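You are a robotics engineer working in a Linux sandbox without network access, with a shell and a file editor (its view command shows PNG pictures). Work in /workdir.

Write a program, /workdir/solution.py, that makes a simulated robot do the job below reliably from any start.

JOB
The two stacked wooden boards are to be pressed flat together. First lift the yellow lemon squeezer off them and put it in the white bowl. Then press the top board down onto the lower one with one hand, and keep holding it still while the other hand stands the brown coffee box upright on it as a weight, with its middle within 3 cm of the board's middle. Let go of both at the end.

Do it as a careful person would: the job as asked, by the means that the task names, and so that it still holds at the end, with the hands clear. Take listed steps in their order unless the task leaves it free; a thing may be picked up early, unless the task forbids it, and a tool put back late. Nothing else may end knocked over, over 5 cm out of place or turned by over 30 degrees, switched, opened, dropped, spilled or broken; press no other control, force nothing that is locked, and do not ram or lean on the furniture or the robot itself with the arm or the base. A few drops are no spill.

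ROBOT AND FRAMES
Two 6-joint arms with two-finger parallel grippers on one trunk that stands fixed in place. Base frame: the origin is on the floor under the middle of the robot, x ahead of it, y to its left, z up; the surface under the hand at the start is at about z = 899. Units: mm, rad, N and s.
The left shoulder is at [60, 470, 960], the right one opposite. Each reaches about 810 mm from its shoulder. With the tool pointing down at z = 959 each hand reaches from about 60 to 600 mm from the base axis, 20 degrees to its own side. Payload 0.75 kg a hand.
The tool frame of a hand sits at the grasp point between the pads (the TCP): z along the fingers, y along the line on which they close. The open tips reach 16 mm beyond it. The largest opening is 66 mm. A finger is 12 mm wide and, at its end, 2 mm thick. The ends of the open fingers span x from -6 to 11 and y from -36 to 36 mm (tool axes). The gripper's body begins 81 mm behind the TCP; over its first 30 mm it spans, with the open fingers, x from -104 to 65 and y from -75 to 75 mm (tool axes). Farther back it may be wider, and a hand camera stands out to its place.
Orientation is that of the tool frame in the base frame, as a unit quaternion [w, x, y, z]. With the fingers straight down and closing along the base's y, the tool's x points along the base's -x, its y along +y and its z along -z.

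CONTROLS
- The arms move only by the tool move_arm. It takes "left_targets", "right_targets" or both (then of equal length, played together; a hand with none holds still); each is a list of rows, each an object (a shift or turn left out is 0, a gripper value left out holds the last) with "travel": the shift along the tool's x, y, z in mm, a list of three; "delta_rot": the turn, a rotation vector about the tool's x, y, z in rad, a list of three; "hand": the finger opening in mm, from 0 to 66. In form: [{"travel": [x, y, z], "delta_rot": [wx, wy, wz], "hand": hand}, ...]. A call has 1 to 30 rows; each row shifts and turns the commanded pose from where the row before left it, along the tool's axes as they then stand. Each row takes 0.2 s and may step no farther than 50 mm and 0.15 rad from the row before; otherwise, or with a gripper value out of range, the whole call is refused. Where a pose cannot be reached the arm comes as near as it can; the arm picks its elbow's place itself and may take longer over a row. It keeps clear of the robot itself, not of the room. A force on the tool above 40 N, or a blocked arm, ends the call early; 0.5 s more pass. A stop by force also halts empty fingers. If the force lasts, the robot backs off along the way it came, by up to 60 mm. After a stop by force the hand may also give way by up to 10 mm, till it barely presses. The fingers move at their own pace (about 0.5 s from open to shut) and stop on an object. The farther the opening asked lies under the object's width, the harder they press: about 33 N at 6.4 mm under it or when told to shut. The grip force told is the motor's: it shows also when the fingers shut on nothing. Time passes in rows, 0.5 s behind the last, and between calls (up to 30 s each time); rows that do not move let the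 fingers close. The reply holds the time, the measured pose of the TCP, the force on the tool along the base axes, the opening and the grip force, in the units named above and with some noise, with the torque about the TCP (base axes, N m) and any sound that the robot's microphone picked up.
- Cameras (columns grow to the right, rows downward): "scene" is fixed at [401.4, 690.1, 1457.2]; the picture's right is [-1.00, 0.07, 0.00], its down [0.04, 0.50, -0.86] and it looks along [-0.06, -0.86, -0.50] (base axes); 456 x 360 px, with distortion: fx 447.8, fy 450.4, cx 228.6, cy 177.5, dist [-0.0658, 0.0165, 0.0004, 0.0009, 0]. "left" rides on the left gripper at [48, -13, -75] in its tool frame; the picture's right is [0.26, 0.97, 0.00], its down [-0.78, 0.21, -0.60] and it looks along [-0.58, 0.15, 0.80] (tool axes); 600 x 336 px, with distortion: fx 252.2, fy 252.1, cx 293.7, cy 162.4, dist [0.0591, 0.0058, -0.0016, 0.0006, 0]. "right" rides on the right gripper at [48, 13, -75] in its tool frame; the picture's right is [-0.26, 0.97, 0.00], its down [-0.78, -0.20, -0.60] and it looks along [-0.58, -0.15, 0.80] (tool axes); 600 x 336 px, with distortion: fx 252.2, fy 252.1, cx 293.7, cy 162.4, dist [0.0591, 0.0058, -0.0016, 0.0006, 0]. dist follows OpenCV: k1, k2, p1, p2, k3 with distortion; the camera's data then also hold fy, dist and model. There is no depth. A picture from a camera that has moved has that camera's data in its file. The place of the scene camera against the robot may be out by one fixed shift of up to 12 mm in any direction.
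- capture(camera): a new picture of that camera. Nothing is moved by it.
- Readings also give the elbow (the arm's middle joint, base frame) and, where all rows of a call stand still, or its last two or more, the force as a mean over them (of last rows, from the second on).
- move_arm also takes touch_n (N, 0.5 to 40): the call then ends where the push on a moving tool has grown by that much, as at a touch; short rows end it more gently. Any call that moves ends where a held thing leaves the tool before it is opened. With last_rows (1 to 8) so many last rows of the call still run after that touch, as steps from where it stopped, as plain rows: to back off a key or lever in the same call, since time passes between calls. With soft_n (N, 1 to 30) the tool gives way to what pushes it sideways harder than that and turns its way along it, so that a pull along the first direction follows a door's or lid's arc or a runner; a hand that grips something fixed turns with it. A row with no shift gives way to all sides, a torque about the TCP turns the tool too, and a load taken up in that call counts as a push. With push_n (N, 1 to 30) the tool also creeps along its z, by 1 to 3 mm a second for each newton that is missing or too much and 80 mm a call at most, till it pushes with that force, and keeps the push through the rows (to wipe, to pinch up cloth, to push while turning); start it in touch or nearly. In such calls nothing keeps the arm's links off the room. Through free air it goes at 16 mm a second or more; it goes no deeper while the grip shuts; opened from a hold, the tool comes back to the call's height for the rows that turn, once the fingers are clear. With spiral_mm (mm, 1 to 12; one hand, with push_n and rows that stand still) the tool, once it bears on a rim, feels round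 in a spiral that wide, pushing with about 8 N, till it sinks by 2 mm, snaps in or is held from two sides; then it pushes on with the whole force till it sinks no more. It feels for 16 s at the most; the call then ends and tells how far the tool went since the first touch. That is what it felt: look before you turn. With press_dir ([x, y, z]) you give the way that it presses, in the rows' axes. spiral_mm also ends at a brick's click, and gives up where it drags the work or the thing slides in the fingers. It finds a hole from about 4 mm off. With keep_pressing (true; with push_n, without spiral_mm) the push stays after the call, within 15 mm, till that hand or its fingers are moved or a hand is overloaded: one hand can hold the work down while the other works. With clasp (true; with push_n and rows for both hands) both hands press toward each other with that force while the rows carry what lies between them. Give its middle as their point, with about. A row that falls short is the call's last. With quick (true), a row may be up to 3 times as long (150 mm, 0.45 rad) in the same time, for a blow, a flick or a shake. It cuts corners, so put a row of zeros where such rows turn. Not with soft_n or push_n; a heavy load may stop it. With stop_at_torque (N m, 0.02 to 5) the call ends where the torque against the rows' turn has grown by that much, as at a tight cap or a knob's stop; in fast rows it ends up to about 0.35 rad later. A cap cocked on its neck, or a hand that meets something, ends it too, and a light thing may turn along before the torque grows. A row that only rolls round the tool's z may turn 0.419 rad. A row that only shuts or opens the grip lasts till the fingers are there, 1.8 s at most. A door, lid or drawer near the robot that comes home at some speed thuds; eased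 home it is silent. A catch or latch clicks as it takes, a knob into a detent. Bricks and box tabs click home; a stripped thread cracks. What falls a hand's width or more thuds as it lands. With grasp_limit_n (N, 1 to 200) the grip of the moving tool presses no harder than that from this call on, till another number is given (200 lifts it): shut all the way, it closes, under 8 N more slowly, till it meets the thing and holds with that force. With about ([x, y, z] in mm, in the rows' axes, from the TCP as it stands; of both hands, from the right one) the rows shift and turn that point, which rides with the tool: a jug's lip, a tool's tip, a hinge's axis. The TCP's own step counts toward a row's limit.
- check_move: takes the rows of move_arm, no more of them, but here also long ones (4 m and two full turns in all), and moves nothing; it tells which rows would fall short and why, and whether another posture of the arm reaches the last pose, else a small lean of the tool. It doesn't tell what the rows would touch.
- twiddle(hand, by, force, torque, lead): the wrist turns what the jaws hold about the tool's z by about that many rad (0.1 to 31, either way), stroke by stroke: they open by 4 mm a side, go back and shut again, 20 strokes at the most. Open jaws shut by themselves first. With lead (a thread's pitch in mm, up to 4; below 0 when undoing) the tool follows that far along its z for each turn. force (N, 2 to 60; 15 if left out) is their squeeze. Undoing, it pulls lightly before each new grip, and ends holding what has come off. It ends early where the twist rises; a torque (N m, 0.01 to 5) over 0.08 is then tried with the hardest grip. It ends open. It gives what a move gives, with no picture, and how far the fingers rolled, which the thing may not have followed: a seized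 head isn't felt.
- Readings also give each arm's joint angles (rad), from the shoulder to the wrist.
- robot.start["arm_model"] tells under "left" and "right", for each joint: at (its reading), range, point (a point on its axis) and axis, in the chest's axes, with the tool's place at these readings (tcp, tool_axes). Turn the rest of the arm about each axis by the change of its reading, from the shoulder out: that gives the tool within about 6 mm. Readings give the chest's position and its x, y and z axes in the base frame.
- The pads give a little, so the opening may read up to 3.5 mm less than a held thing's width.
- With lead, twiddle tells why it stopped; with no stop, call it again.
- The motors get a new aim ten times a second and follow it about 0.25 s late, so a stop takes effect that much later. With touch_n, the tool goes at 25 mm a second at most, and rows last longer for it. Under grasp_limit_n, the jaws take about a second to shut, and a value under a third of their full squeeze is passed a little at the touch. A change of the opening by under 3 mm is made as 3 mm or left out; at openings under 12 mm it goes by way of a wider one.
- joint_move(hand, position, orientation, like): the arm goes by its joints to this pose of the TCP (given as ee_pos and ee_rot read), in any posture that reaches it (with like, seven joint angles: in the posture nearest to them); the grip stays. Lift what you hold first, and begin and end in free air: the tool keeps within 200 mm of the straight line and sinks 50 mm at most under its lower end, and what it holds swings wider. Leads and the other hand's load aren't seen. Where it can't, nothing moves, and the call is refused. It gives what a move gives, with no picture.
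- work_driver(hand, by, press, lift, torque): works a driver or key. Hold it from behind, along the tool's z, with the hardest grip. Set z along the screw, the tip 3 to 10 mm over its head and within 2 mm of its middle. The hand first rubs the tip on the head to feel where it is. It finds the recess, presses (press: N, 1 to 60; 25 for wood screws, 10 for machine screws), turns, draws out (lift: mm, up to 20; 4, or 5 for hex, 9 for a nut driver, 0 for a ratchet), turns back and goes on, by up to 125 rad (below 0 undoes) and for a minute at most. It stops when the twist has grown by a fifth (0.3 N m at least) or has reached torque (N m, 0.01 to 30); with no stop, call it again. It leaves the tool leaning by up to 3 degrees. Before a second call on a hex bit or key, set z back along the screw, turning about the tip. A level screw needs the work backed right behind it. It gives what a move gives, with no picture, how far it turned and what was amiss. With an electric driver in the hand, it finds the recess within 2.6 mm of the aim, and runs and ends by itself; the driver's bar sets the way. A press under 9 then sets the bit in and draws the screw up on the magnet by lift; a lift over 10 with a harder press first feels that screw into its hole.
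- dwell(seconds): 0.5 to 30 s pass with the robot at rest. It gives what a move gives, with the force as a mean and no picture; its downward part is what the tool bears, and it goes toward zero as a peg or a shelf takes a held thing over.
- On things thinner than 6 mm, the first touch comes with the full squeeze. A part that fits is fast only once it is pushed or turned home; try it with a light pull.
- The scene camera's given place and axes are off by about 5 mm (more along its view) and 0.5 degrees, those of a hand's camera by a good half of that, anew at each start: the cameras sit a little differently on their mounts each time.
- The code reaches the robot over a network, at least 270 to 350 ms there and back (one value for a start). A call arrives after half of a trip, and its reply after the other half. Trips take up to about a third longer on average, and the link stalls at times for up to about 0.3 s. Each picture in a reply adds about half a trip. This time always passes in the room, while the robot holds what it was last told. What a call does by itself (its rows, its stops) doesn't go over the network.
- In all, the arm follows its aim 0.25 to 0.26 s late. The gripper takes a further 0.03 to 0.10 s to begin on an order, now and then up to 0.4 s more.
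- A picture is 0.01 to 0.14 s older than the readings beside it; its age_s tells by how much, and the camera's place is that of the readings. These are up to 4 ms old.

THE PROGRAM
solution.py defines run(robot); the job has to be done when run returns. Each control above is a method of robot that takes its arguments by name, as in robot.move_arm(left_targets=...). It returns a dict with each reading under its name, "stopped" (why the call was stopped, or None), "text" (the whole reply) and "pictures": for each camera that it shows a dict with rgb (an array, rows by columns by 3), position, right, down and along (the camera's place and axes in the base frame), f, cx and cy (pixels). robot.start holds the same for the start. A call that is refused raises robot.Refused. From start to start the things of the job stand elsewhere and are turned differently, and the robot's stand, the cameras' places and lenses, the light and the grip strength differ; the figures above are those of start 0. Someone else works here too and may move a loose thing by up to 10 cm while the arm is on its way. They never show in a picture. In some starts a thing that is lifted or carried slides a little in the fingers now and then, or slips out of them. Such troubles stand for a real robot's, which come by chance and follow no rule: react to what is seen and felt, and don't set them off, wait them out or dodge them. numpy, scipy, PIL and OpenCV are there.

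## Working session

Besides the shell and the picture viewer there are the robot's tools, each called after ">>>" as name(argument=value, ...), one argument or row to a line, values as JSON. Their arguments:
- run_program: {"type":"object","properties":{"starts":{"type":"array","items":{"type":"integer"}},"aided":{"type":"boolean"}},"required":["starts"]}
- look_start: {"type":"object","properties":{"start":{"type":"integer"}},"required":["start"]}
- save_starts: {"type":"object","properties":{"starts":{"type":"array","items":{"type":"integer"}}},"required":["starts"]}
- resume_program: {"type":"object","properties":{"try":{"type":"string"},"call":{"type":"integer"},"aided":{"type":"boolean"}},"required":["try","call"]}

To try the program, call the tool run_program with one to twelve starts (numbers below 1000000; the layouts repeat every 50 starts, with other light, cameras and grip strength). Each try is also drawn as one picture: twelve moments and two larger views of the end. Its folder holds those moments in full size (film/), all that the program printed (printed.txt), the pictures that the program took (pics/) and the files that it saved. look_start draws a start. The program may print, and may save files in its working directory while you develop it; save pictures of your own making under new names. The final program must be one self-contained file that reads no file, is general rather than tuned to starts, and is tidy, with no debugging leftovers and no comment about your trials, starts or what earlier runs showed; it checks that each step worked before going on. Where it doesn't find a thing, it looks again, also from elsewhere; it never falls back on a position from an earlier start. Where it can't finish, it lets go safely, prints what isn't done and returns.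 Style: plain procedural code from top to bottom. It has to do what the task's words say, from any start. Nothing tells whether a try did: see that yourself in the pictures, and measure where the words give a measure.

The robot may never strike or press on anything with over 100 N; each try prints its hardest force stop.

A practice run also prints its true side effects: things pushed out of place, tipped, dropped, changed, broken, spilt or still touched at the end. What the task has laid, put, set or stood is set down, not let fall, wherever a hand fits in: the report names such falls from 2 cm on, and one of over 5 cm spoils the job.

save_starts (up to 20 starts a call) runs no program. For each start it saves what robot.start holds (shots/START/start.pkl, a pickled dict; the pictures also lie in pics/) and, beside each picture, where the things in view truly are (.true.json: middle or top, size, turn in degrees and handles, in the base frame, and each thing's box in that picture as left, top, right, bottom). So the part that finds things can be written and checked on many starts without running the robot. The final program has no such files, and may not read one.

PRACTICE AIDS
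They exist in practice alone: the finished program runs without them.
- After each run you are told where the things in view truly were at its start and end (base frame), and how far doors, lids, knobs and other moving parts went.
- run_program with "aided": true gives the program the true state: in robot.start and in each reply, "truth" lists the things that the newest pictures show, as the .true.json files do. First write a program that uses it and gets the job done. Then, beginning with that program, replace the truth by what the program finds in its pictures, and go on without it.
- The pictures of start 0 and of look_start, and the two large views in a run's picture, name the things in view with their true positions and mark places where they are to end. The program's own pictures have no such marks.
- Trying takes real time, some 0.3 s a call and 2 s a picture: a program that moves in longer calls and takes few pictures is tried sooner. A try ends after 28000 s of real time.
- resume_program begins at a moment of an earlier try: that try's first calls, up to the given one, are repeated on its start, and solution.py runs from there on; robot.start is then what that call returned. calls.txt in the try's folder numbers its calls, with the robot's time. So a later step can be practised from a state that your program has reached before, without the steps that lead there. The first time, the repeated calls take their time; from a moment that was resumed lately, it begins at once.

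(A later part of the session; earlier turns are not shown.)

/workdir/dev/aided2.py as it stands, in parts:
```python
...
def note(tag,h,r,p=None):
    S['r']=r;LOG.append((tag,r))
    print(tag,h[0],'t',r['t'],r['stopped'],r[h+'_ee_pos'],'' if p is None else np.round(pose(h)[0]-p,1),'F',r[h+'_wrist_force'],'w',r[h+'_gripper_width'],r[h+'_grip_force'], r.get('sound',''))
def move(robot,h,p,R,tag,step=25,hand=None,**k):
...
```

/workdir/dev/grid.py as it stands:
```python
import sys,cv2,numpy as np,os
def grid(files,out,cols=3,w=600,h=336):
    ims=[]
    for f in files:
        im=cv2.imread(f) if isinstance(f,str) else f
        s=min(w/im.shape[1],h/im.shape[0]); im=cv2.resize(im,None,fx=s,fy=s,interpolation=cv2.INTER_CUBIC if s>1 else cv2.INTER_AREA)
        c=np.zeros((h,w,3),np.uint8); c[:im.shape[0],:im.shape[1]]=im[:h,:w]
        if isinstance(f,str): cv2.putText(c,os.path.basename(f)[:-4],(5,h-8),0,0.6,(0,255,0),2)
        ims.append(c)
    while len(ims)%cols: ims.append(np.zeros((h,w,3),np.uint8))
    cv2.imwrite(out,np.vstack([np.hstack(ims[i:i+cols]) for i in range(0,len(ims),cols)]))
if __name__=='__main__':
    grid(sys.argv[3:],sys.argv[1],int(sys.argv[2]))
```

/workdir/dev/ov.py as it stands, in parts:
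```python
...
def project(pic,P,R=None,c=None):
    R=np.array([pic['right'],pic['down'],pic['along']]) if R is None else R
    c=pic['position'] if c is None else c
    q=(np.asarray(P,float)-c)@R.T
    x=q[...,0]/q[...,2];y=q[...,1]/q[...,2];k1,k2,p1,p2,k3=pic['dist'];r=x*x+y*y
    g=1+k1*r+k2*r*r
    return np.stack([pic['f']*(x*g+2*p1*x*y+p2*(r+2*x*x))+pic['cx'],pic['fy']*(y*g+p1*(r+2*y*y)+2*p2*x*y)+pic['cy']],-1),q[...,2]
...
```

View /workdir/dev/s1.png

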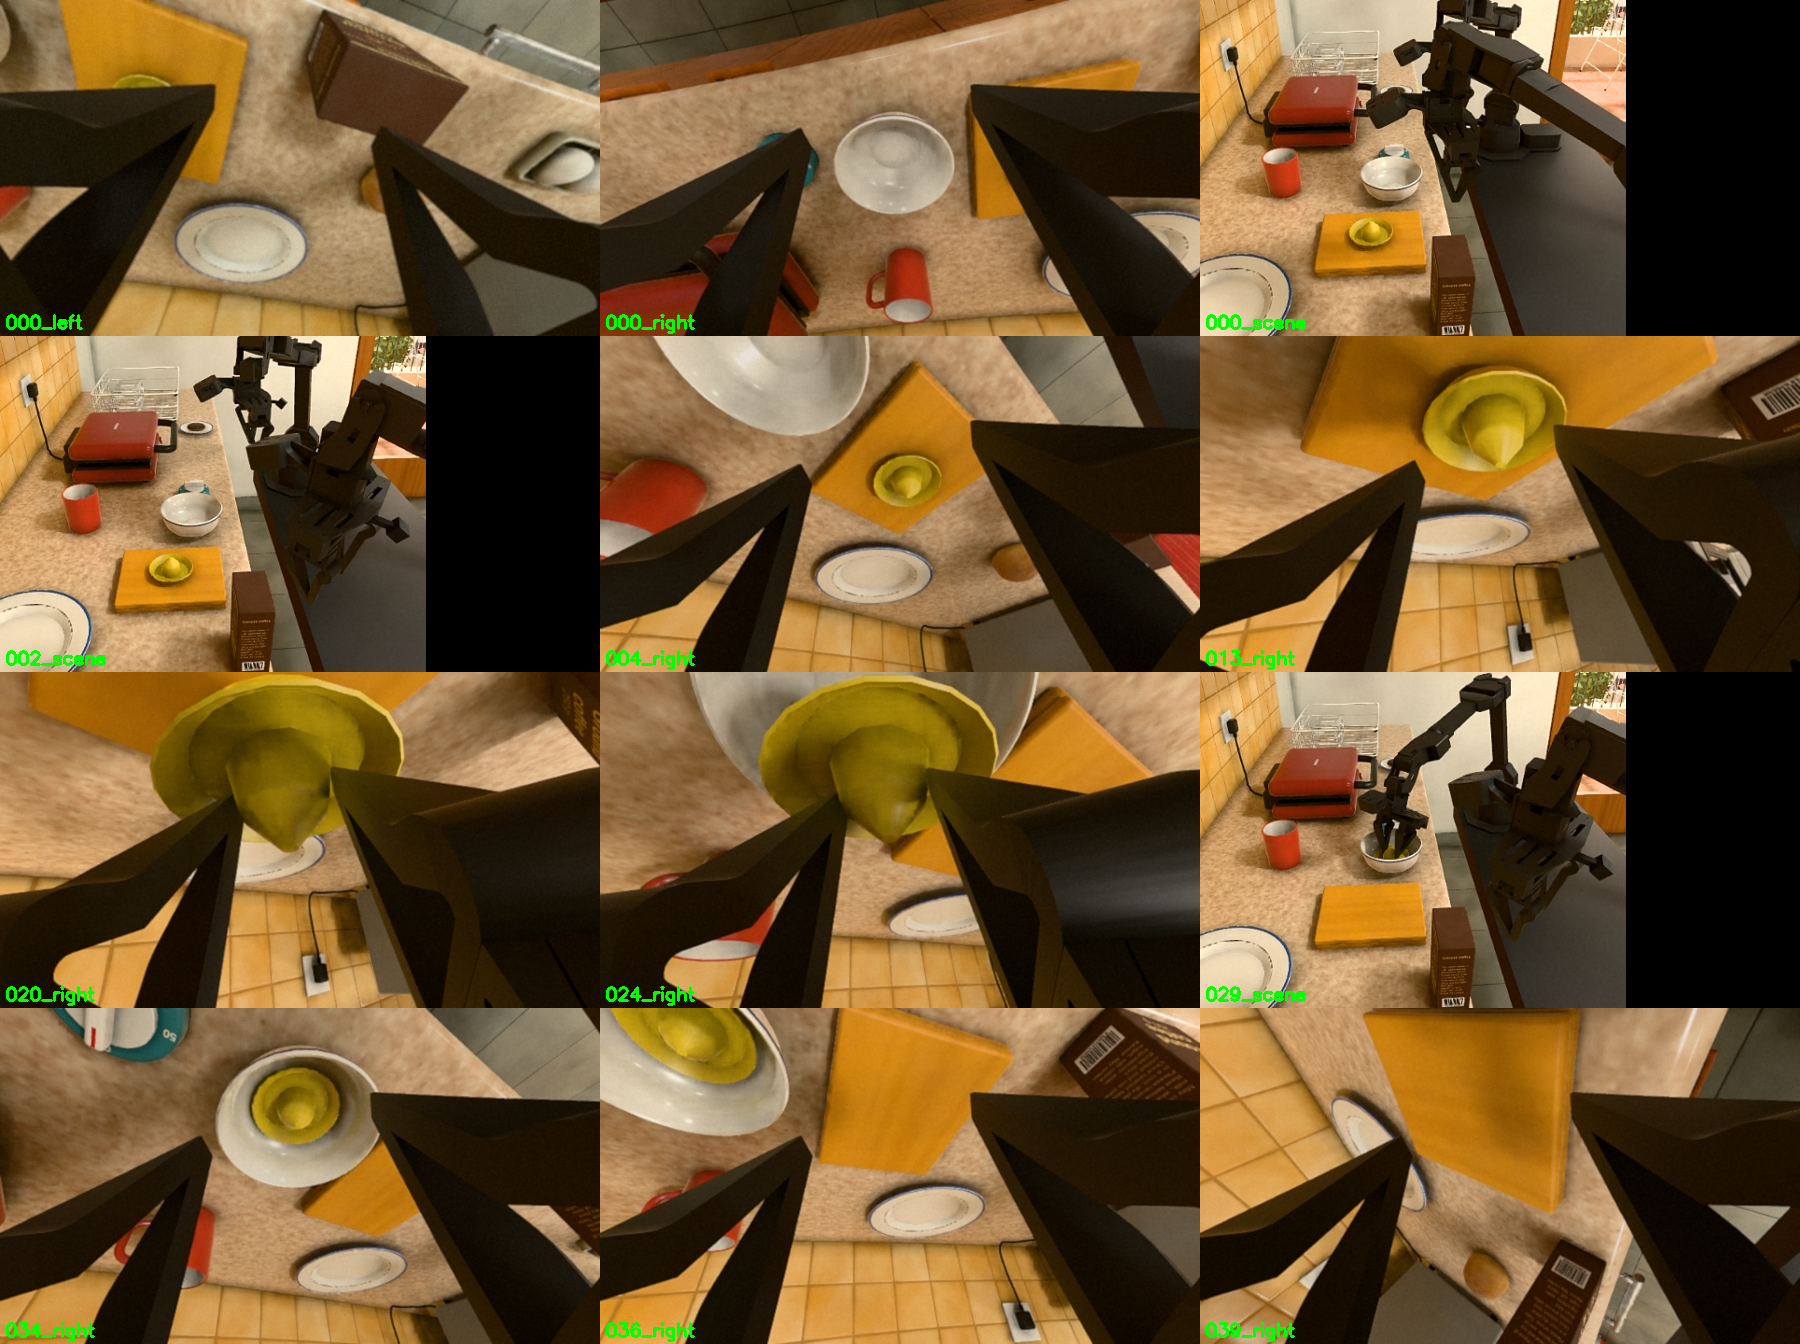

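View /workdir/dev/s2.png

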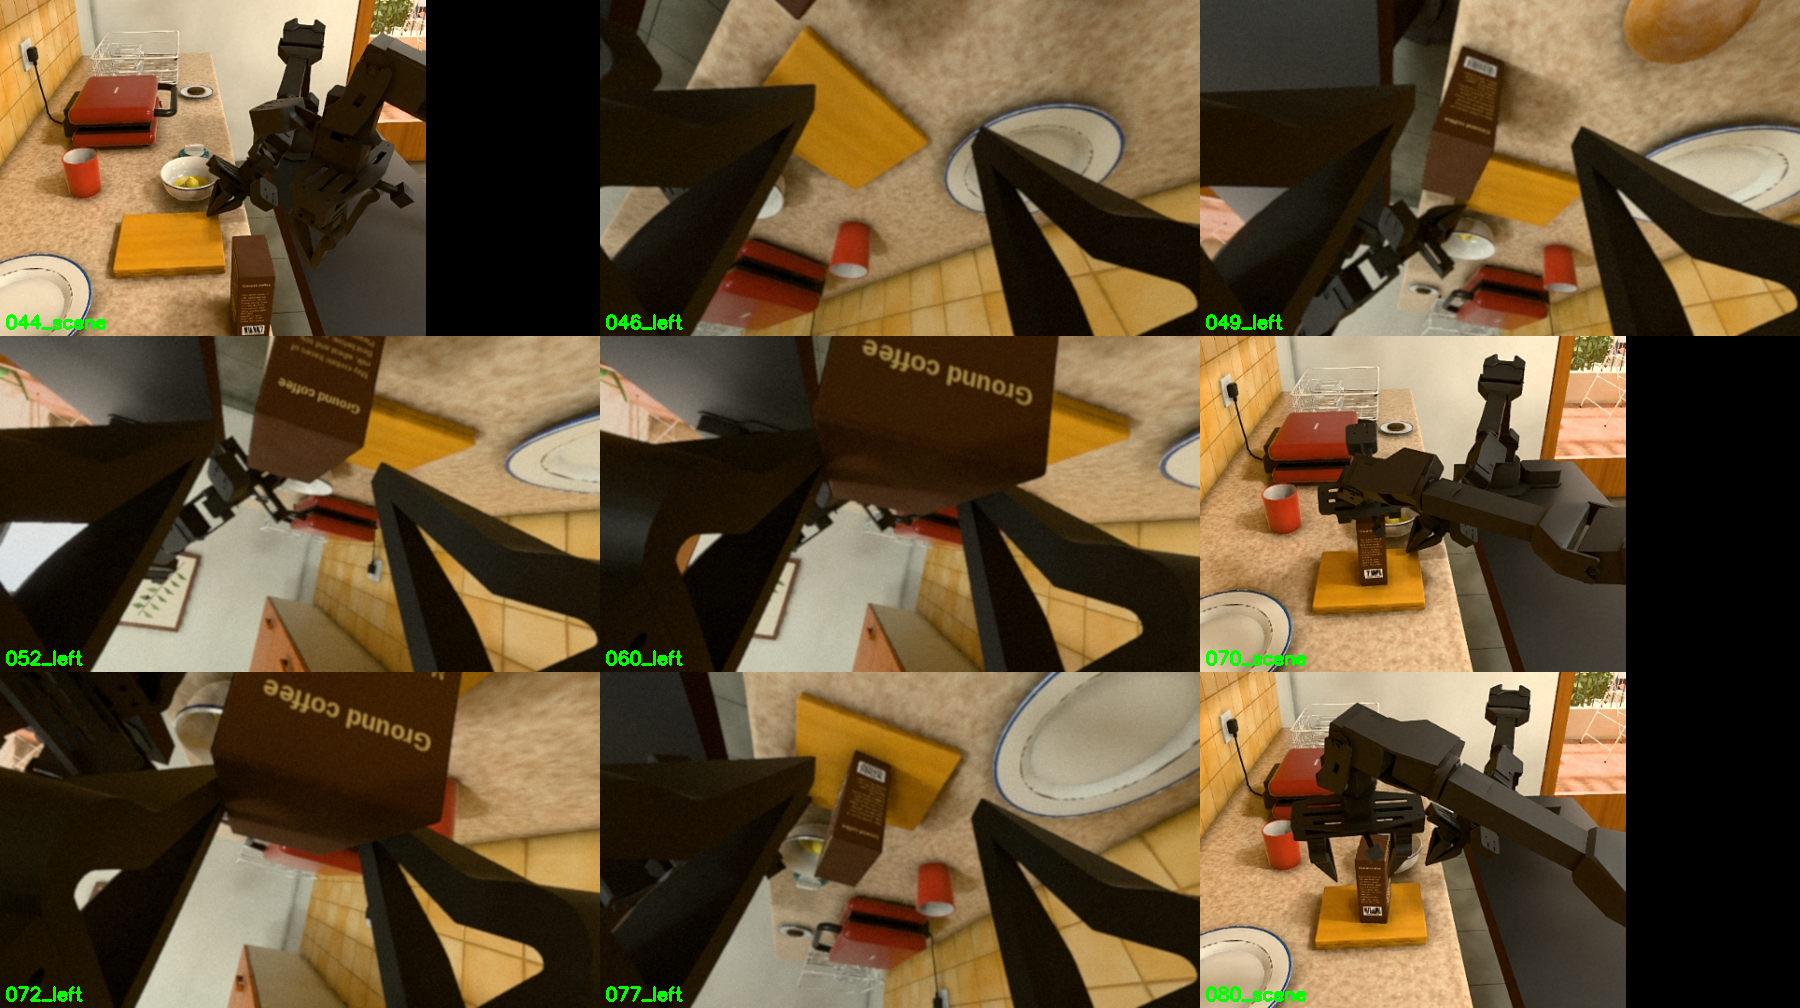

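```bash
cd /workdir && cat > dev/data.py <<'E'
import pickle,glob,numpy as np
from scipy.spatial.transform import Rotation as Rot
def pose(r,h):
    q=r[h+'_ee_rot']; return np.array(r[h+'_ee_pos'],float), Rot.from_quat([q[1],q[2],q[3],q[0]]).as_matrix()
import json
def starts():
    for s in sorted(int(p.split('/')[-2]) for p in glob.glob('/workdir/shots/*/start.pkl')):
        st=pickle.load(open(f'/workdir/shots/{s}/start.pkl','rb'))
        tr=json.load(open(glob.glob(f'/workdir/shots/{s}/pics/*scene*.true.json')[0]))['things']
        yield s,st,tr
def shots(pattern='/workdir/runs/005_*'):
    for d in sorted(glob.glob(pattern)):
        L=pickle.load(open(d+'/log.pkl','rb'));last=None;tr={}
        for tag,r in L:
            if 'left_ee_pos' in r: last=r
            for t in r.get('truth',[]) or []:
                if t['name']=='wooden board' and t['centre'][2]<912: continue
                tr[t['name']]=t
            for c,p in (r.get('pictures') or {}).items():
                yield dict(run=d.split('/')[-1],tag=tag.replace('cap ',''),cam=c,pic=p,r=last,truth=dict(tr))
E
python3 - <<'E'
import sys;sys.path.insert(0,'/workdir/dev')
from data import *
from ov import project
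import cv2
from grid import grid
np.set_printoptions(precision=2,suppress=True,linewidth=200)
ims=[]
for s,st,tr in starts():
    for h in('left','right'):
        p=st['pictures'][h];t,R=pose(st,h)
        if s<8: print(s,h,R.T@(p['position']-t),R.T@p['along'],p['f'],p['cx'],p['cy'],p['dist'],p['rgb'].shape)
        if s<6:
            P=np.array([[x,y,16] for x in(-6,6) for y in(-35,-33,33,35)])
            uv,_=project(p,P@R.T+t)
            im=cv2.resize(p['rgb'][50:200,160:430,::-1],None,fx=3,fy=3,interpolation=cv2.INTER_CUBIC)
            im=(255*(im/255.)**.6).astype(np.uint8)
            for u,v in uv: cv2.circle(im,(int((u-160+.5)*3),int((v-50+.5)*3)),2,(0,255,0),-1)
            ims.append(im)
grid(ims,'dev/t.png',3,640,356)
E
```

```text
0 left [ 48.54 -13.06 -73.74] [-0.58  0.15  0.8 ] 252.2 293.7 162.4 [ 0.06  0.01 -0.    0.    0.  ] (336, 600, 3)
0 right [ 47.65  12.65 -74.85] [-0.58 -0.15  0.8 ] 252.2 293.7 162.4 [ 0.06  0.01 -0.    0.    0.  ] (336, 600, 3)
1 left [ 47.66 -11.96 -73.54] [-0.58  0.15  0.8 ] 252.2 293.7 162.4 [ 0.06  0.01 -0.    0.    0.  ] (336, 600, 3)
1 right [ 49.    13.15 -75.18] [-0.58 -0.15  0.8 ] 252.2 293.7 162.4 [ 0.06  0.01 -0.    0.    0.  ] (336, 600, 3)
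2 left [ 48.59 -13.71 -73.93] [-0.58  0.15  0.8 ] 252.2 293.7 162.4 [ 0.06  0.01 -0.    0.    0.  ] (336, 600, 3)
2 right [ 47.92  13.09 -75.08] [-0.58 -0.15  0.8 ] 252.2 293.7 162.4 [ 0.06  0.01 -0.    0.    0.  ] (336, 600, 3)
3 left [ 49.16 -13.56 -73.19] [-0.58  0.15  0.8 ] 252.2 293.7 162.4 [ 0.06  0.01 -0.    0.    0.  ] (336, 600, 3)
3 right [ 48.05  13.45 -75.05] [-0.58 -0.15  0.8 ] 252.2 293.7 162.4 [ 0.06  0.01 -0.    0.    0.  ] (336, 600, 3)
4 left [ 48.12 -13.45 -74.29] [-0.57  0.15  0.8 ] 252.2 293.7 162.4 [ 0.06  0.01 -0.    0.    0.  ] (336, 600, 3)
4 right [ 47.88  12.89 -75.18] [-0.58 -0.15  0.8 ] 252.2 293.7 162.4 [ 0.06  0.01 -0.    0.    0.  ] (336, 600, 3)
5 left [ 47.89 -12.31 -73.62] [-0.58  0.15  0.8 ] 252.2 293.7 162.4 [ 0.06  0.01 -0.    0.    0.  ] (336, 600, 3)
5 right [ 48.62  13.1  -75.02] [-0.58 -0.15  0.8 ] 252.2 293.7 162.4 [ 0.06  0.01 -0.    0.    0.  ] (336, 600, 3)
6 left [ 49.16 -13.26 -73.64] [-0.58  0.15  0.8 ] 252.2 293.7 162.4 [ 0.06  0.01 -0.    0.    0.  ] (336, 600, 3)
6 right [ 47.93  12.24 -75.14] [-0.58 -0.15  0.8 ] 252.2 293.7 162.4 [ 0.06  0.01 -0.    0.    0.  ] (336, 600, 3)
7 left [ 48.91 -13.51 -73.67] [-0.58  0.15  0.8 ] 252.2 293.7 162.4 [ 0.06  0.01 -0.    0.    0.  ] (336, 600, 3)
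7 right [ 47.75  12.5  -75.12] [-0.58 -0.15  0.8 ] 252.2 293.7 162.4 [ 0.06  0.01 -0.    0.    0.  ] (336, 600, 3)
```

View /workdir/dev/t.png

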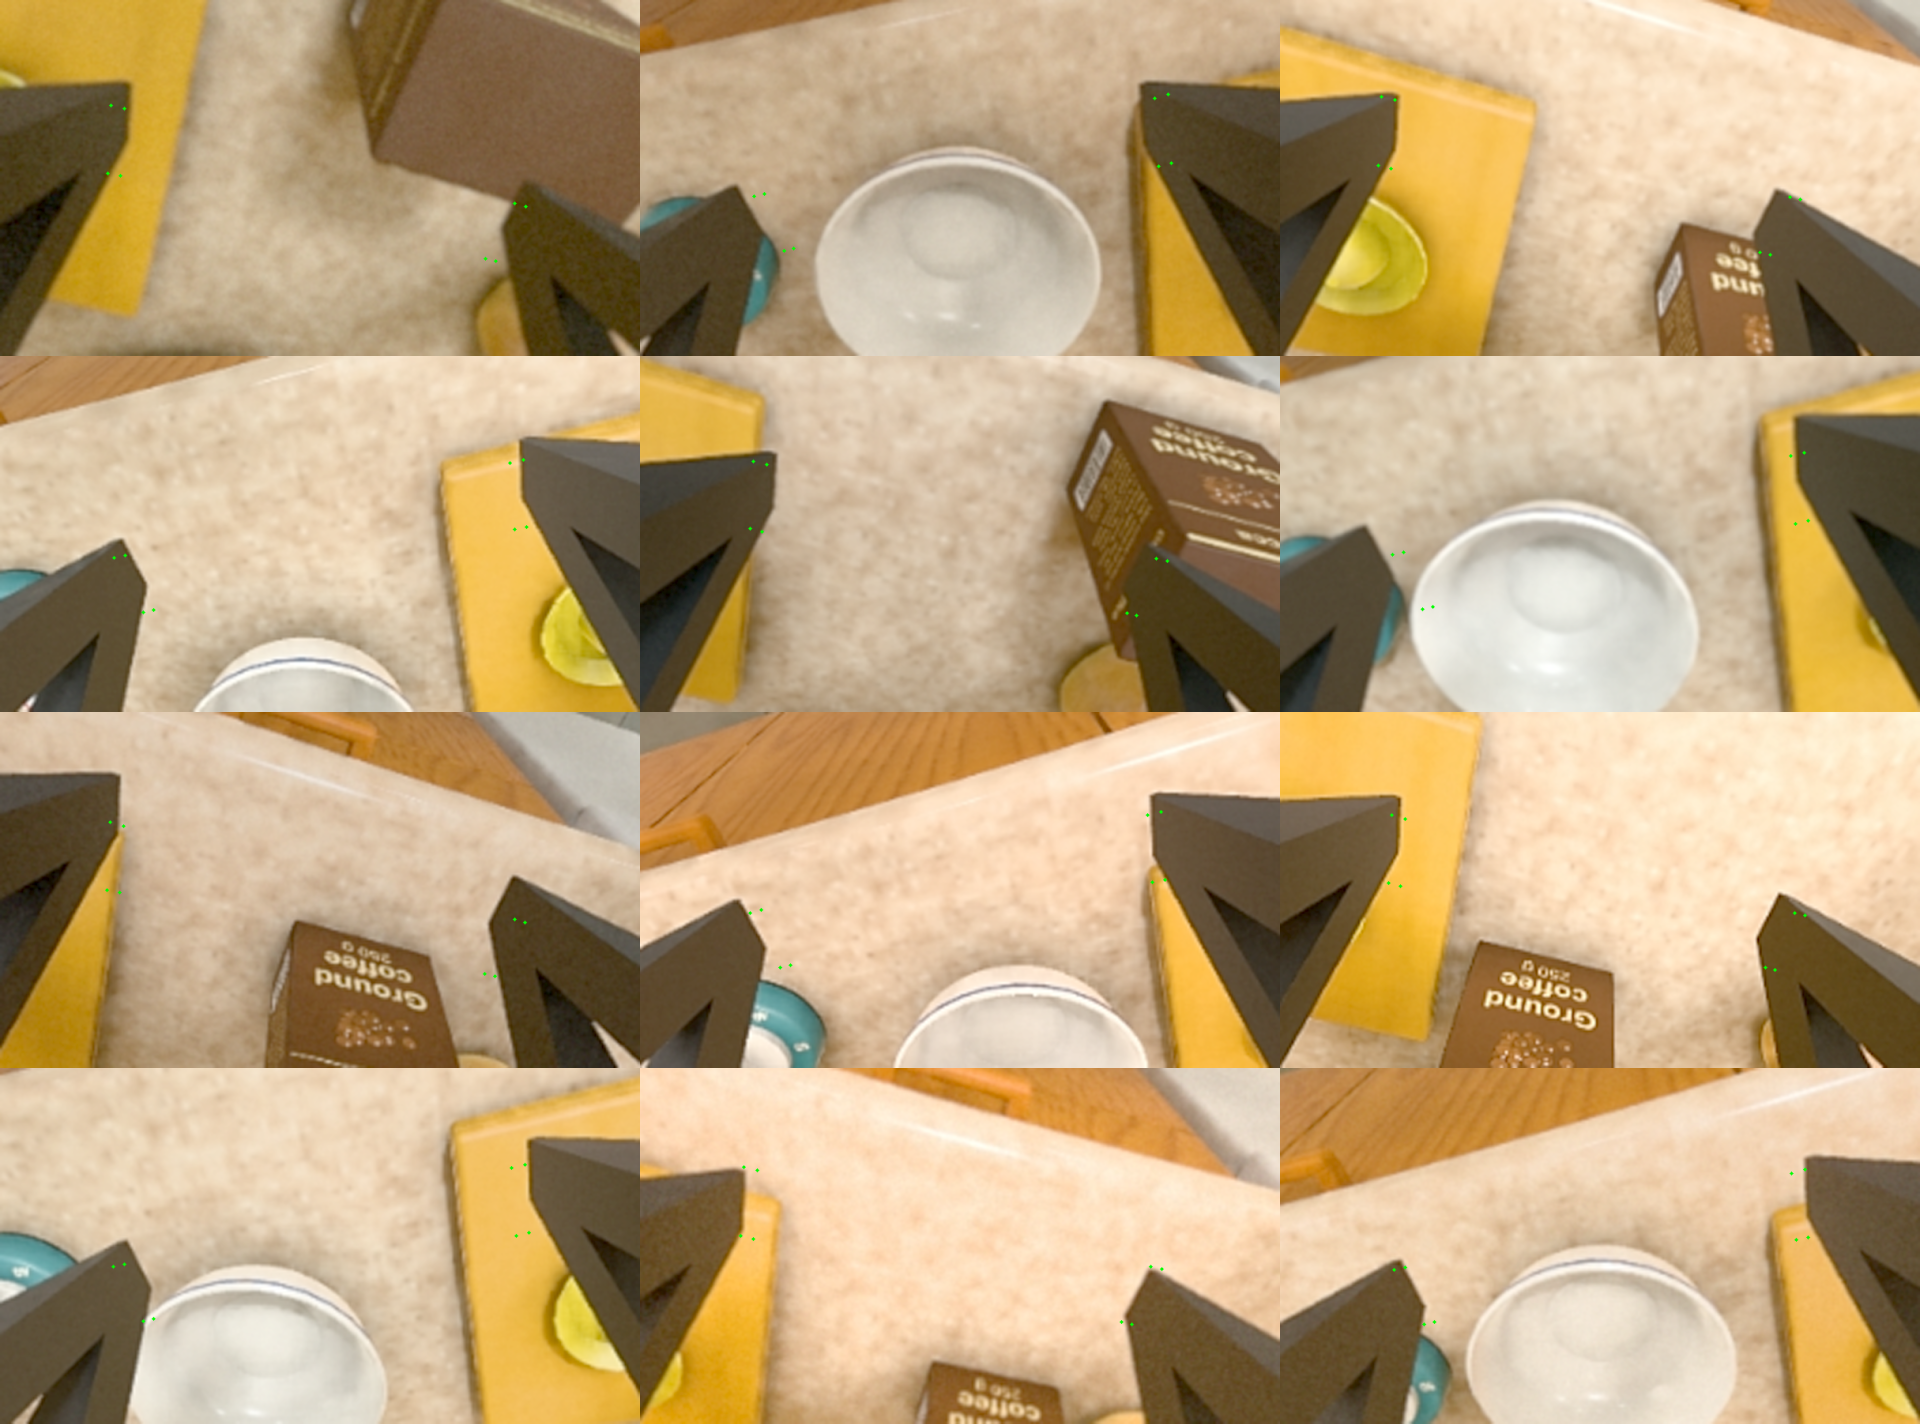

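```bash
cd /workdir && cat > dev/col.py <<'E'
import sys;sys.path.insert(0,'/workdir/dev')
from data import *
from ov import project,cuboid,ring
import cv2
import matplotlib;matplotlib.use('Agg');import matplotlib.pyplot as plt
E
python3 -c "import matplotlib" ; python3 -c "import sklearn"; cat > dev/col.py <<'E'
import sys;sys.path.insert(0,'/workdir/dev')
from data import *
from grid import grid
import cv2
def chroma(rgb):
    f=cv2.GaussianBlur(rgb.astype(np.float32),(0,0),1.0)+4
    return np.log(f[...,1]/f[...,0]),np.log(f[...,2]/f[...,1]),f.max(2)
def hist(rgb):
    a,b,v=chroma(rgb)
    out=np.zeros((336,300,3),np.float32);n=np.zeros((336,300))
    i=np.clip(((0.4-b)*110).astype(int),0,335);j=np.clip(((a+1.2)*200).astype(int),0,299)
    np.add.at(n,(i,j),1);np.add.at(out,(i,j),rgb[...,::-1])
    out=out/np.maximum(n,1)[...,None];al=np.clip(n/6,0,1)[...,None]
    im=(out*al+(1-al)*np.array([255,200,200])).astype(np.uint8)
    for x in np.arange(-1.2,.31,.2): cv2.line(im,(int((x+1.2)*200),0),(int((x+1.2)*200),335),(255,160,160) if abs(x)>.01 else (255,0,0))
    for y in np.arange(-2.5,.4,.5): cv2.line(im,(0,int((.4-y)*110)),(300,int((.4-y)*110)),(255,160,160) if abs(y)>.01 else (255,0,0))
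    return im
if __name__=='__main__':
    ims=[]
    for s in shots():
        if s['tag']==sys.argv[1] and s['cam']==sys.argv[2]:
            ims.append(np.hstack([s['pic']['rgb'][...,::-1],hist(s['pic']['rgb'])]))
    grid(ims[:8],'dev/t.png',2,900,336)
E
python3 dev/col.py sq1 right; cp dev/t.png dev/s1.png;python3 dev/col.py box1 left
```

```text
Traceback (most recent call last):
  File "<string>", line 1, in <module>
    import matplotlib
ModuleNotFoundError: No module named 'matplotlib'
Traceback (most recent call last):
  File "<string>", line 1, in <module>
    import sklearn
ModuleNotFoundError: No module named 'sklearn'
```

View /workdir/dev/s1.png

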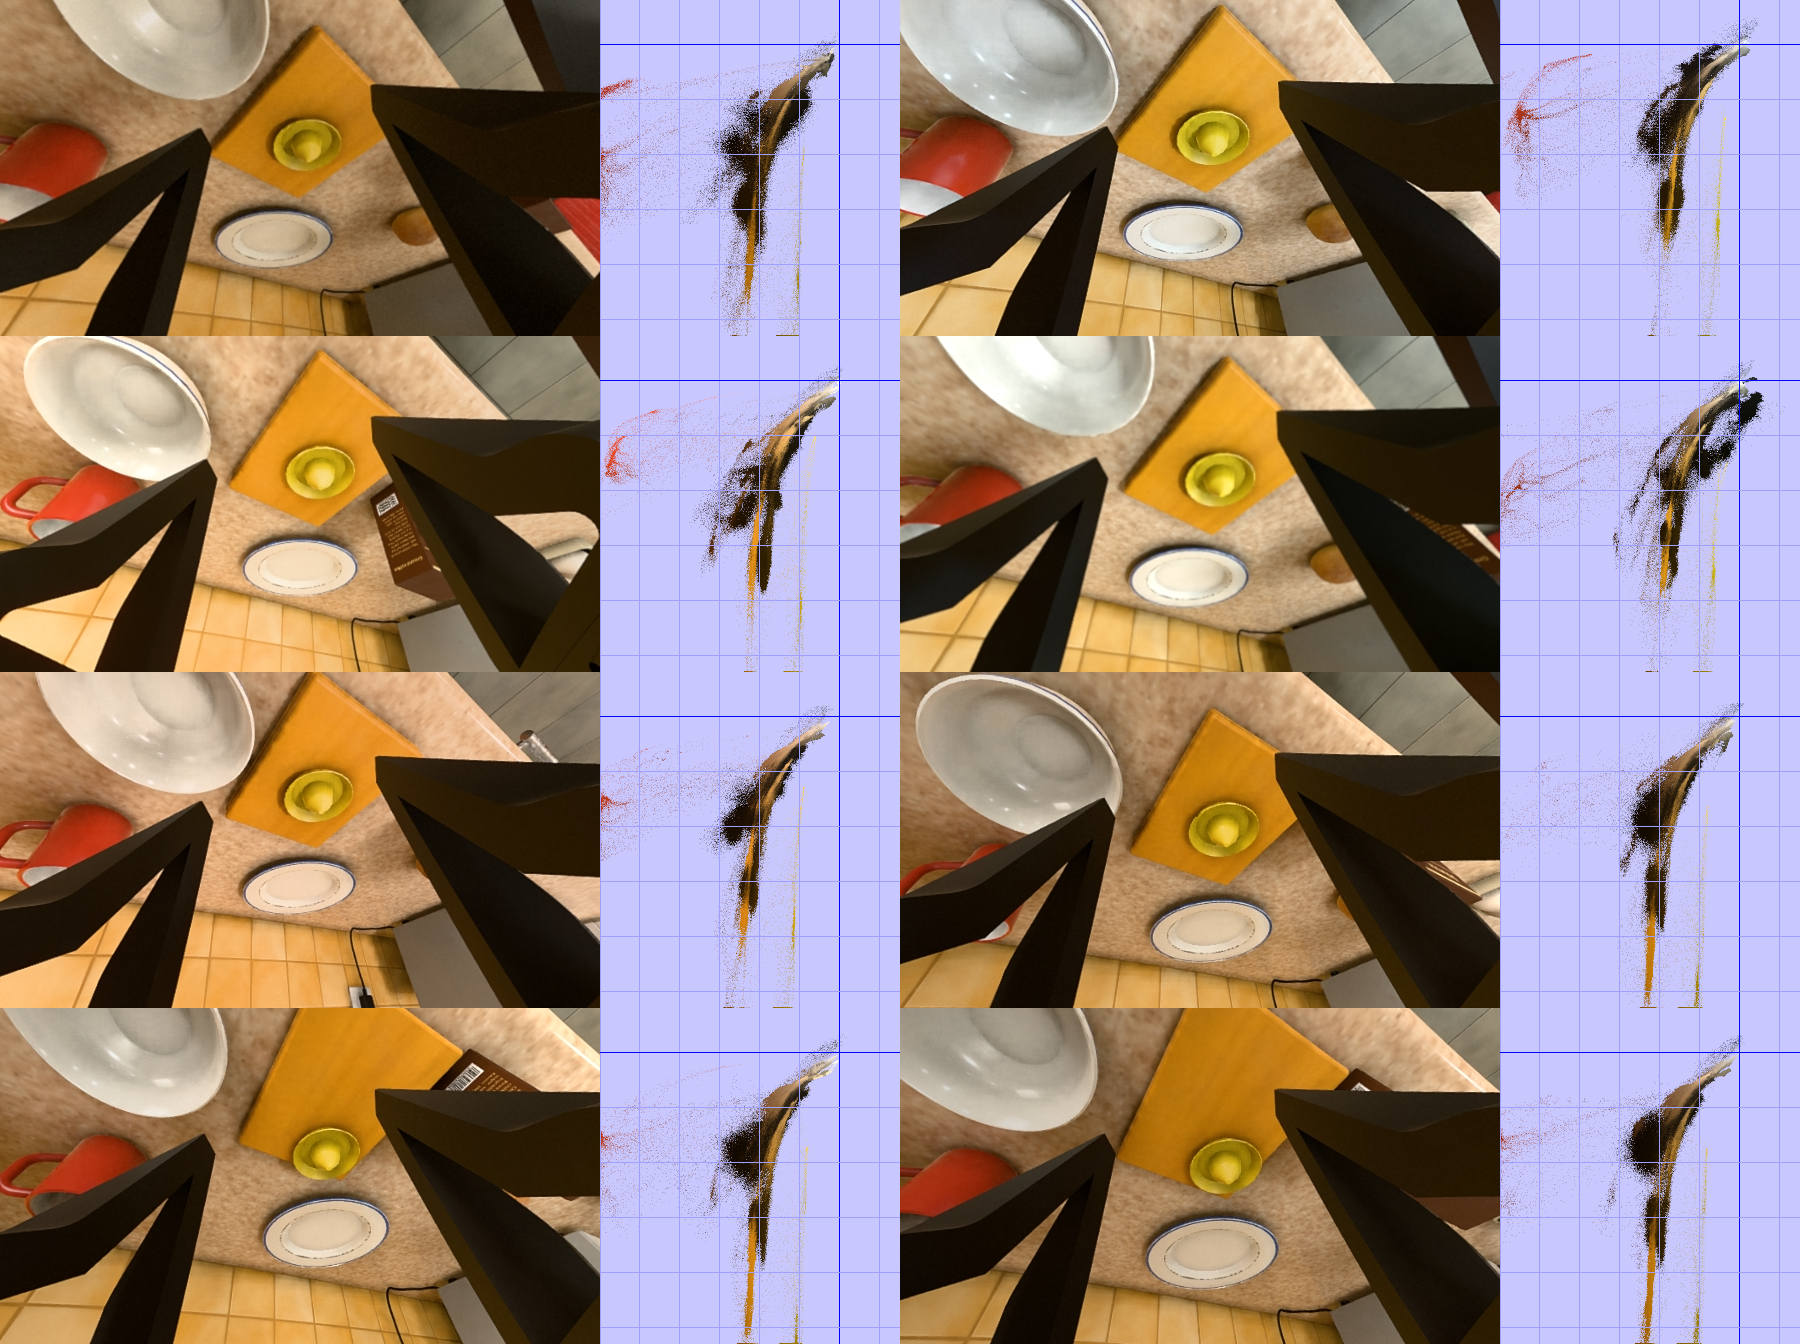

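View /workdir/dev/t.png

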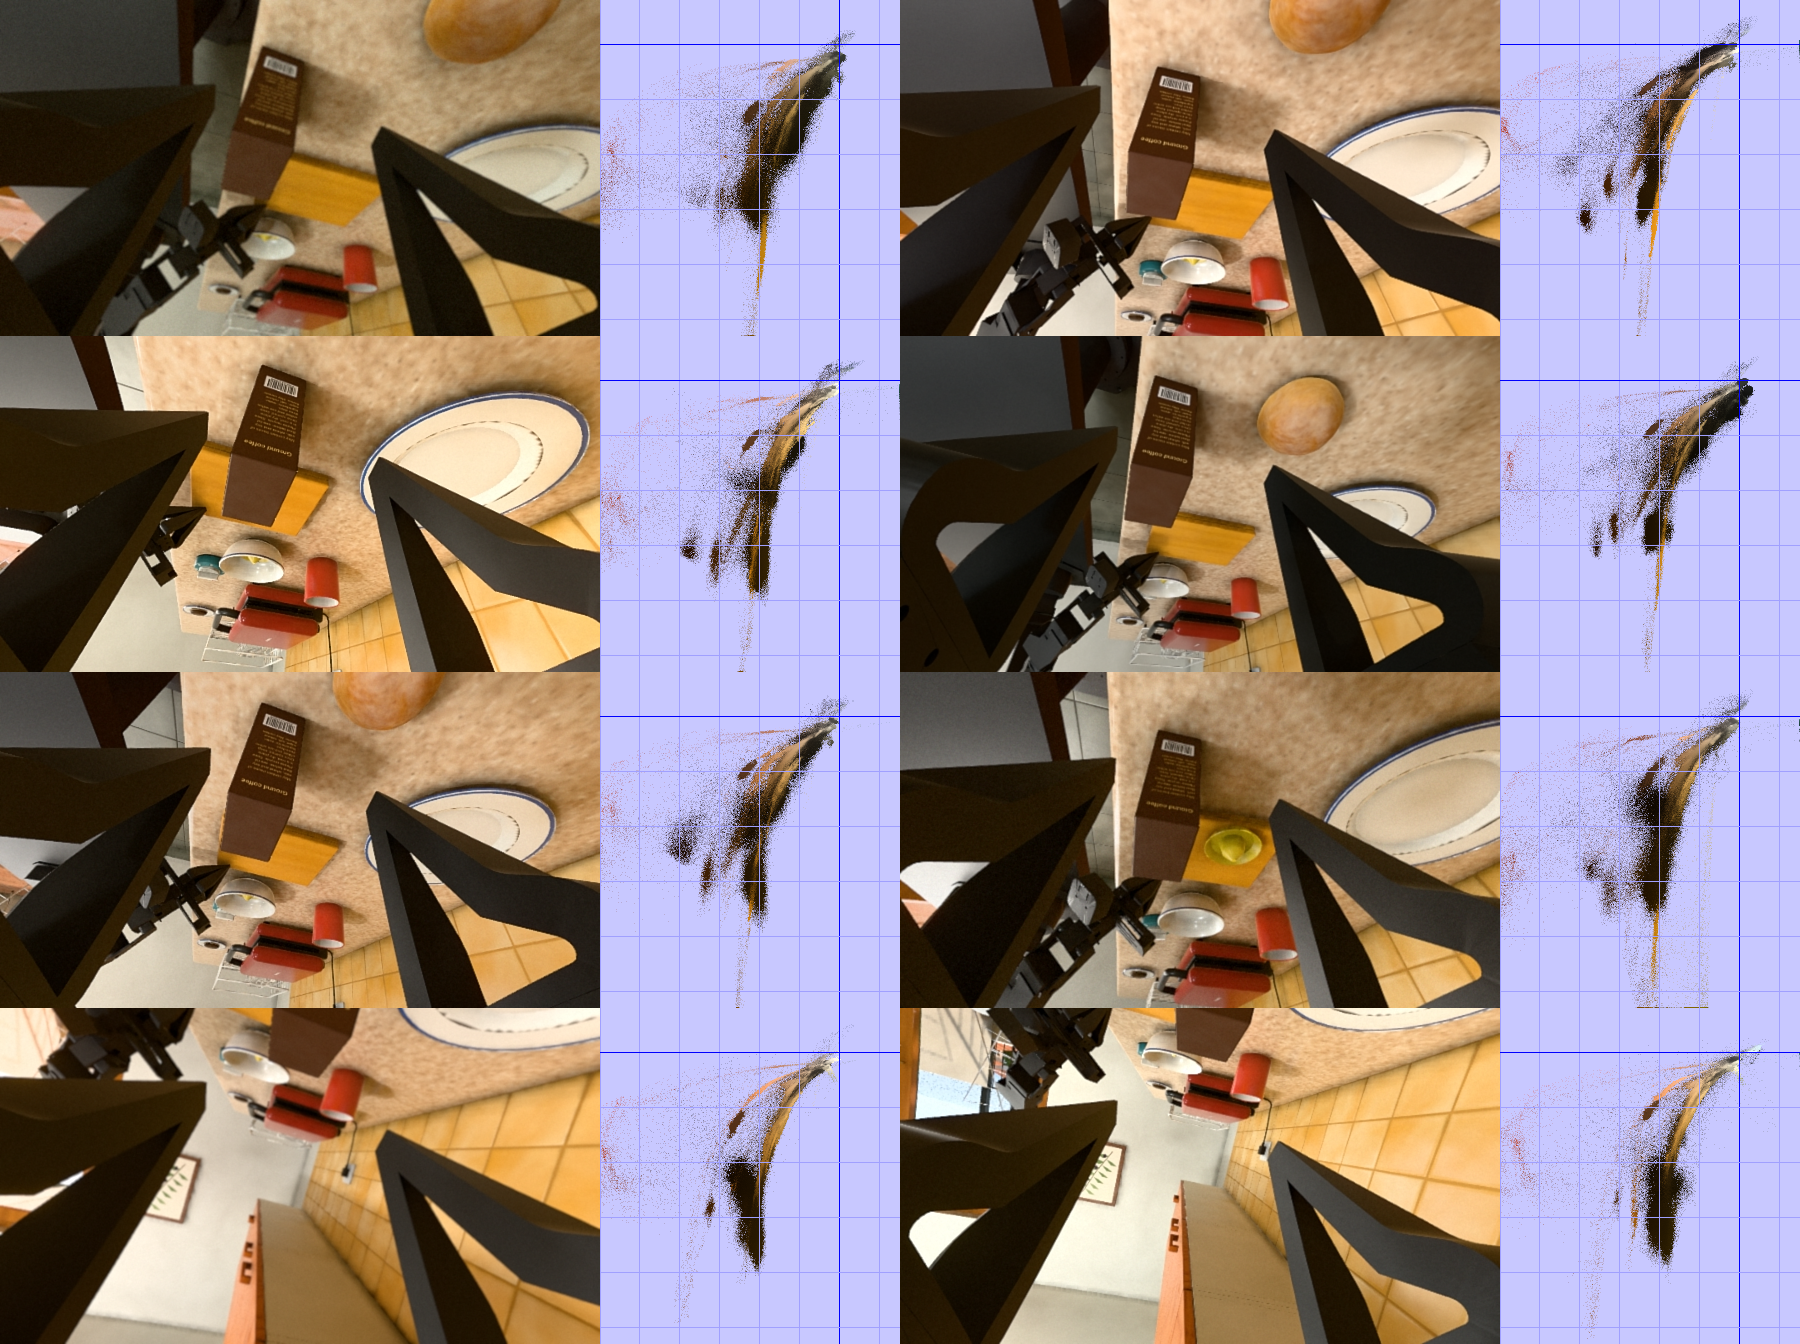

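>>> save_starts(
  starts=[50,51,52,53,54,55,56,57,58,59,60,61,62,63,64,65,66,67,68,69],
)

```text
shots/50: start.pkl, pics/000_scene.true.json, pics/000_right.true.json, pics/000_left.true.json
shots/51: start.pkl, pics/000_scene.true.json, pics/000_right.true.json, pics/000_left.true.json
shots/52: start.pkl, pics/000_scene.true.json, pics/000_right.true.json, pics/000_left.true.json
shots/53: start.pkl, pics/000_scene.true.json, pics/000_right.true.json, pics/000_left.true.json
shots/54: start.pkl, pics/000_scene.true.json, pics/000_right.true.json, pics/000_left.true.json
shots/55: start.pkl, pics/000_scene.true.json, pics/000_right.true.json, pics/000_left.true.json
shots/56: start.pkl, pics/000_scene.true.json, pics/000_right.true.json, pics/000_left.true.json
shots/57: start.pkl, pics/000_scene.true.json, pics/000_right.true.json, pics/000_left.true.json
shots/58: start.pkl, pics/000_scene.true.json, pics/000_right.true.json, pics/000_left.true.json
shots/59: start.pkl, pics/000_scene.true.json, pics/000_right.true.json, pics/000_left.true.json
shots/60: start.pkl, pics/000_scene.true.json, pics/000_right.true.json, pics/000_left.true.json
shots/61: start.pkl, pics/000_scene.true.json, pics/000_right.true.json, pics/000_left.true.json
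shots/62: start.pkl, pics/000_scene.true.json, pics/000_right.true.json, pics/000_left.true.json
shots/63: start.pkl, pics/000_scene.true.json, pics/000_right.true.json, pics/000_left.true.json
shots/64: start.pkl, pics/000_scene.true.json, pics/000_right.true.json, pics/000_left.true.json
shots/65: start.pkl, pics/000_scene.true.json, pics/000_right.true.json, pics/000_left.true.json
shots/66: start.pkl, pics/000_scene.true.json, pics/000_right.true.json, pics/000_left.true.json
shots/67: start.pkl, pics/000_scene.true.json, pics/000_right.true.json, pics/000_left.true.json
shots/68: start.pkl, pics/000_scene.true.json, pics/000_right.true.json, pics/000_left.true.json
shots/69: start.pkl, pics/000_scene.true.json, pics/000_right.true.json, pics/000_left.true.json
```

```bash
cd /workdir && cat > dev/fing.py <<'E'
import sys;sys.path.insert(0,'/workdir/dev')
from data import *
import cv2
from scipy.ndimage import map_coordinates
from scipy.optimize import least_squares
from grid import grid
np.set_printoptions(precision=2,suppress=True,linewidth=200)
D=[]
def add(key,p,r,h):
    K=np.array([[p['f'],0,p['cx']],[0,p['fy'],p['cy']],[0,0,1]]);im=cv2.undistort(p['rgb'],K,np.array(p['dist']))
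    t,R=pose(r,h);Rc=np.array([p['right'],p['down'],p['along']])
    D.append(dict(key=key,im=im,L=np.log(cv2.GaussianBlur(im.max(2).astype(np.float32),(0,0),.8)+20),K=K,A=Rc@R,c=R.T@(p['position']-t),w=r[h+'_gripper_width']))
for s,st,tr in starts():
    if s<20:
        for h in('left','right'): add((s,h),st['pictures'][h],st,h)
for s in shots():
    if s['tag']=='sq2': add((int(s['run'].split('start')[1]),'right'),s['pic'],s['r'],'right')
keys=sorted({d['key'] for d in D})
def model(m): return np.array([[m[0],m[1],-14],[m[2],m[3],16],[m[4],m[5],16],[m[6],0,-24]])
def samples(m,w):
    F=model(m);out=[]
    for s in(-1,1):
        G=(F+[0,w/2,0])*[1,s,1]
        for i,n in enumerate((12,8,12)):
            f=np.linspace(.12,.88,n)[:,None];out.append(np.stack([G[i]*(1-f)+G[i+1]*f,np.tile((G[i+1]-G[i])*s*1e-3,(n,1))],1))
    return np.vstack(out)
def proj(d,P,dl):
    q=(P-d['c']-dl)@d['A'].T@d['K'].T;return q[...,:2]/q[...,2:]
def normals(d,S,dl):
    u=proj(d,S[:,0],dl);t=proj(d,S[:,0]+S[:,1],dl)-u;t/=np.linalg.norm(t,axis=1)[:,None];return u,np.c_[-t[:,1],t[:,0]]
m=np.array([14,18,5.5,1,-5,0,-14.]);dl={k:np.zeros(3) for k in keys}
if __name__=='__main__':
  for reach in(18,12,8,5,3,3):
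    obs=[]
    for d in D:
        u,n=normals(d,samples(m,d['w']),dl[d['key']]);o=np.arange(-reach,reach+.1,.25)
        at=lambda e:map_coordinates(d['L'],(u[:,None]+n[:,None]*(o+e)[None,:,None]).transpose(2,0,1)[::-1],order=1)
        st=np.exp(at(1.5))-np.exp(at(-1.5));j=st.argmax(1);obs.append((u+n*o[j][:,None],n,st.max(1)>25))
    def f(x):
        r=[((proj(d,samples(x[:7],d['w'])[:,0],x[7:].reshape(-1,3)[keys.index(d['key'])])-t)*n).sum(1)[ok] for d,(t,n,ok) in zip(D,obs)]
        return np.concatenate(r+[x[7:]/3,3*x[7:].reshape(-1,3).mean(0)])
    s=least_squares(f,np.r_[m,np.concatenate([dl[k] for k in keys])],loss='cauchy',f_scale=reach/3,max_nfev=8)
    m=s.x[:7];dl=dict(zip(keys,s.x[7:].reshape(-1,3)));print(reach,m,np.median(np.abs(s.fun)),np.std(list(dl.values()),0),np.mean(list(dl.values()),0),flush=True)
  pickle.dump((m,dl),open('dev/fing.pkl','wb'))
  ims=[]
  for d in D[:3]+D[-6:]:
    im=cv2.resize(d['im'][50:260,120:470,::-1],None,fx=2,fy=2)
    for u,v in proj(d,samples(m,d['w'])[:,0],dl[d['key']]): cv2.circle(im,(int((u-120+.5)*2),int((v-50+.5)*2)),1,(0,255,0),-1)
    ims.append(im)
  grid(ims,'dev/t.png',3,600,360)
  for k in keys[:28]: print(k,dl[k],end='; ')
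E
time python3 dev/fing.py
```

```text
18 [13.91 16.85  9.11 -0.49 -3.87  1.13 -8.21] 0.9513870474320067 [2.77 1.98 2.02] [-0.26  0.11  0.24]
12 [16.16 12.68 10.5  -1.62 -0.09 -1.14 -8.78] 0.5603057131995492 [2.69 2.14 5.38] [-0.35  0.05  2.61]
8 [18.34 12.73 12.98 -2.64  3.24 -2.56 -8.29] 0.42291641608144404 [6.16 2.94 4.89] [-0.38 -0.32  6.32]
5 [19.07 12.48 13.8  -3.18  4.3  -3.15 -8.45] 0.3990759301105823 [5.6  2.96 3.55] [-0.16 -0.32  8.34]
3 [19.5  12.3  14.23 -3.33  4.78 -3.32 -8.31] 0.3837774236880875 [6.65 2.46 3.57] [-0.12 -0.1   8.79]
3 [19.51 12.28 14.24 -3.33  4.78 -3.31 -8.3 ] 0.3335586431873566 [6.73 2.46 3.59] [-0.13 -0.1   8.78]
(0, 'left') [0.16 0.83 7.53]; (0, 'right') [-0.09  0.93 11.28]; (1, 'left') [4.82 1.76 4.28]; (1, 'right') [ 0.23 -2.64  9.53]; (2, 'left') [4.07 1.17 3.18]; (2, 'right') [-4.24 -0.67 15.07]; (3, 'left') [-1.66  3.11  4.71]; (3, 'right') [-0.66 -1.18 13.14]; (4, 'left') [2.81 3.25 4.32]; (4, 'right') [ 0.11 -3.44  9.04]; (5, 'left') [ 3.3   2.23 10.71]; (5, 'right') [ 0.96 -2.6  11.3 ]; (6, 'left') [-0.13 -0.11  6.34]; (6, 'right') [4.9  2.43 7.22]; (7, 'left') [0.83 1.   6.25]; (7, 'right') [-0.42 -0.3  12.63]; (8, 'left') [-3.55  1.25 12.8 ]; (8, 'right') [-0.2  -2.7  11.66]; (9, 'left') [ 4.65 -0.28  6.72]; (9, 'right') [-0.68 -1.98  6.35]; (10, 'left') [ 0.5   3.   11.55]; (10, 'right') [-1.47 -1.94 12.55]; (11, 'left') [2.7  2.36 8.26]; (11, 'right') [-2.41 -5.14 16.09]; (12, 'left') [ 3.17 -1.81  9.04]; (12, 'right') [ 0.13 -4.5  13.28]; (13, 'left') [-0.73  2.37  8.22]; (13, 'right') [-0.39 -1.1   8.02]; 
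real	0m24.566s
user	0m28.125s
sys	0m0.308s
```

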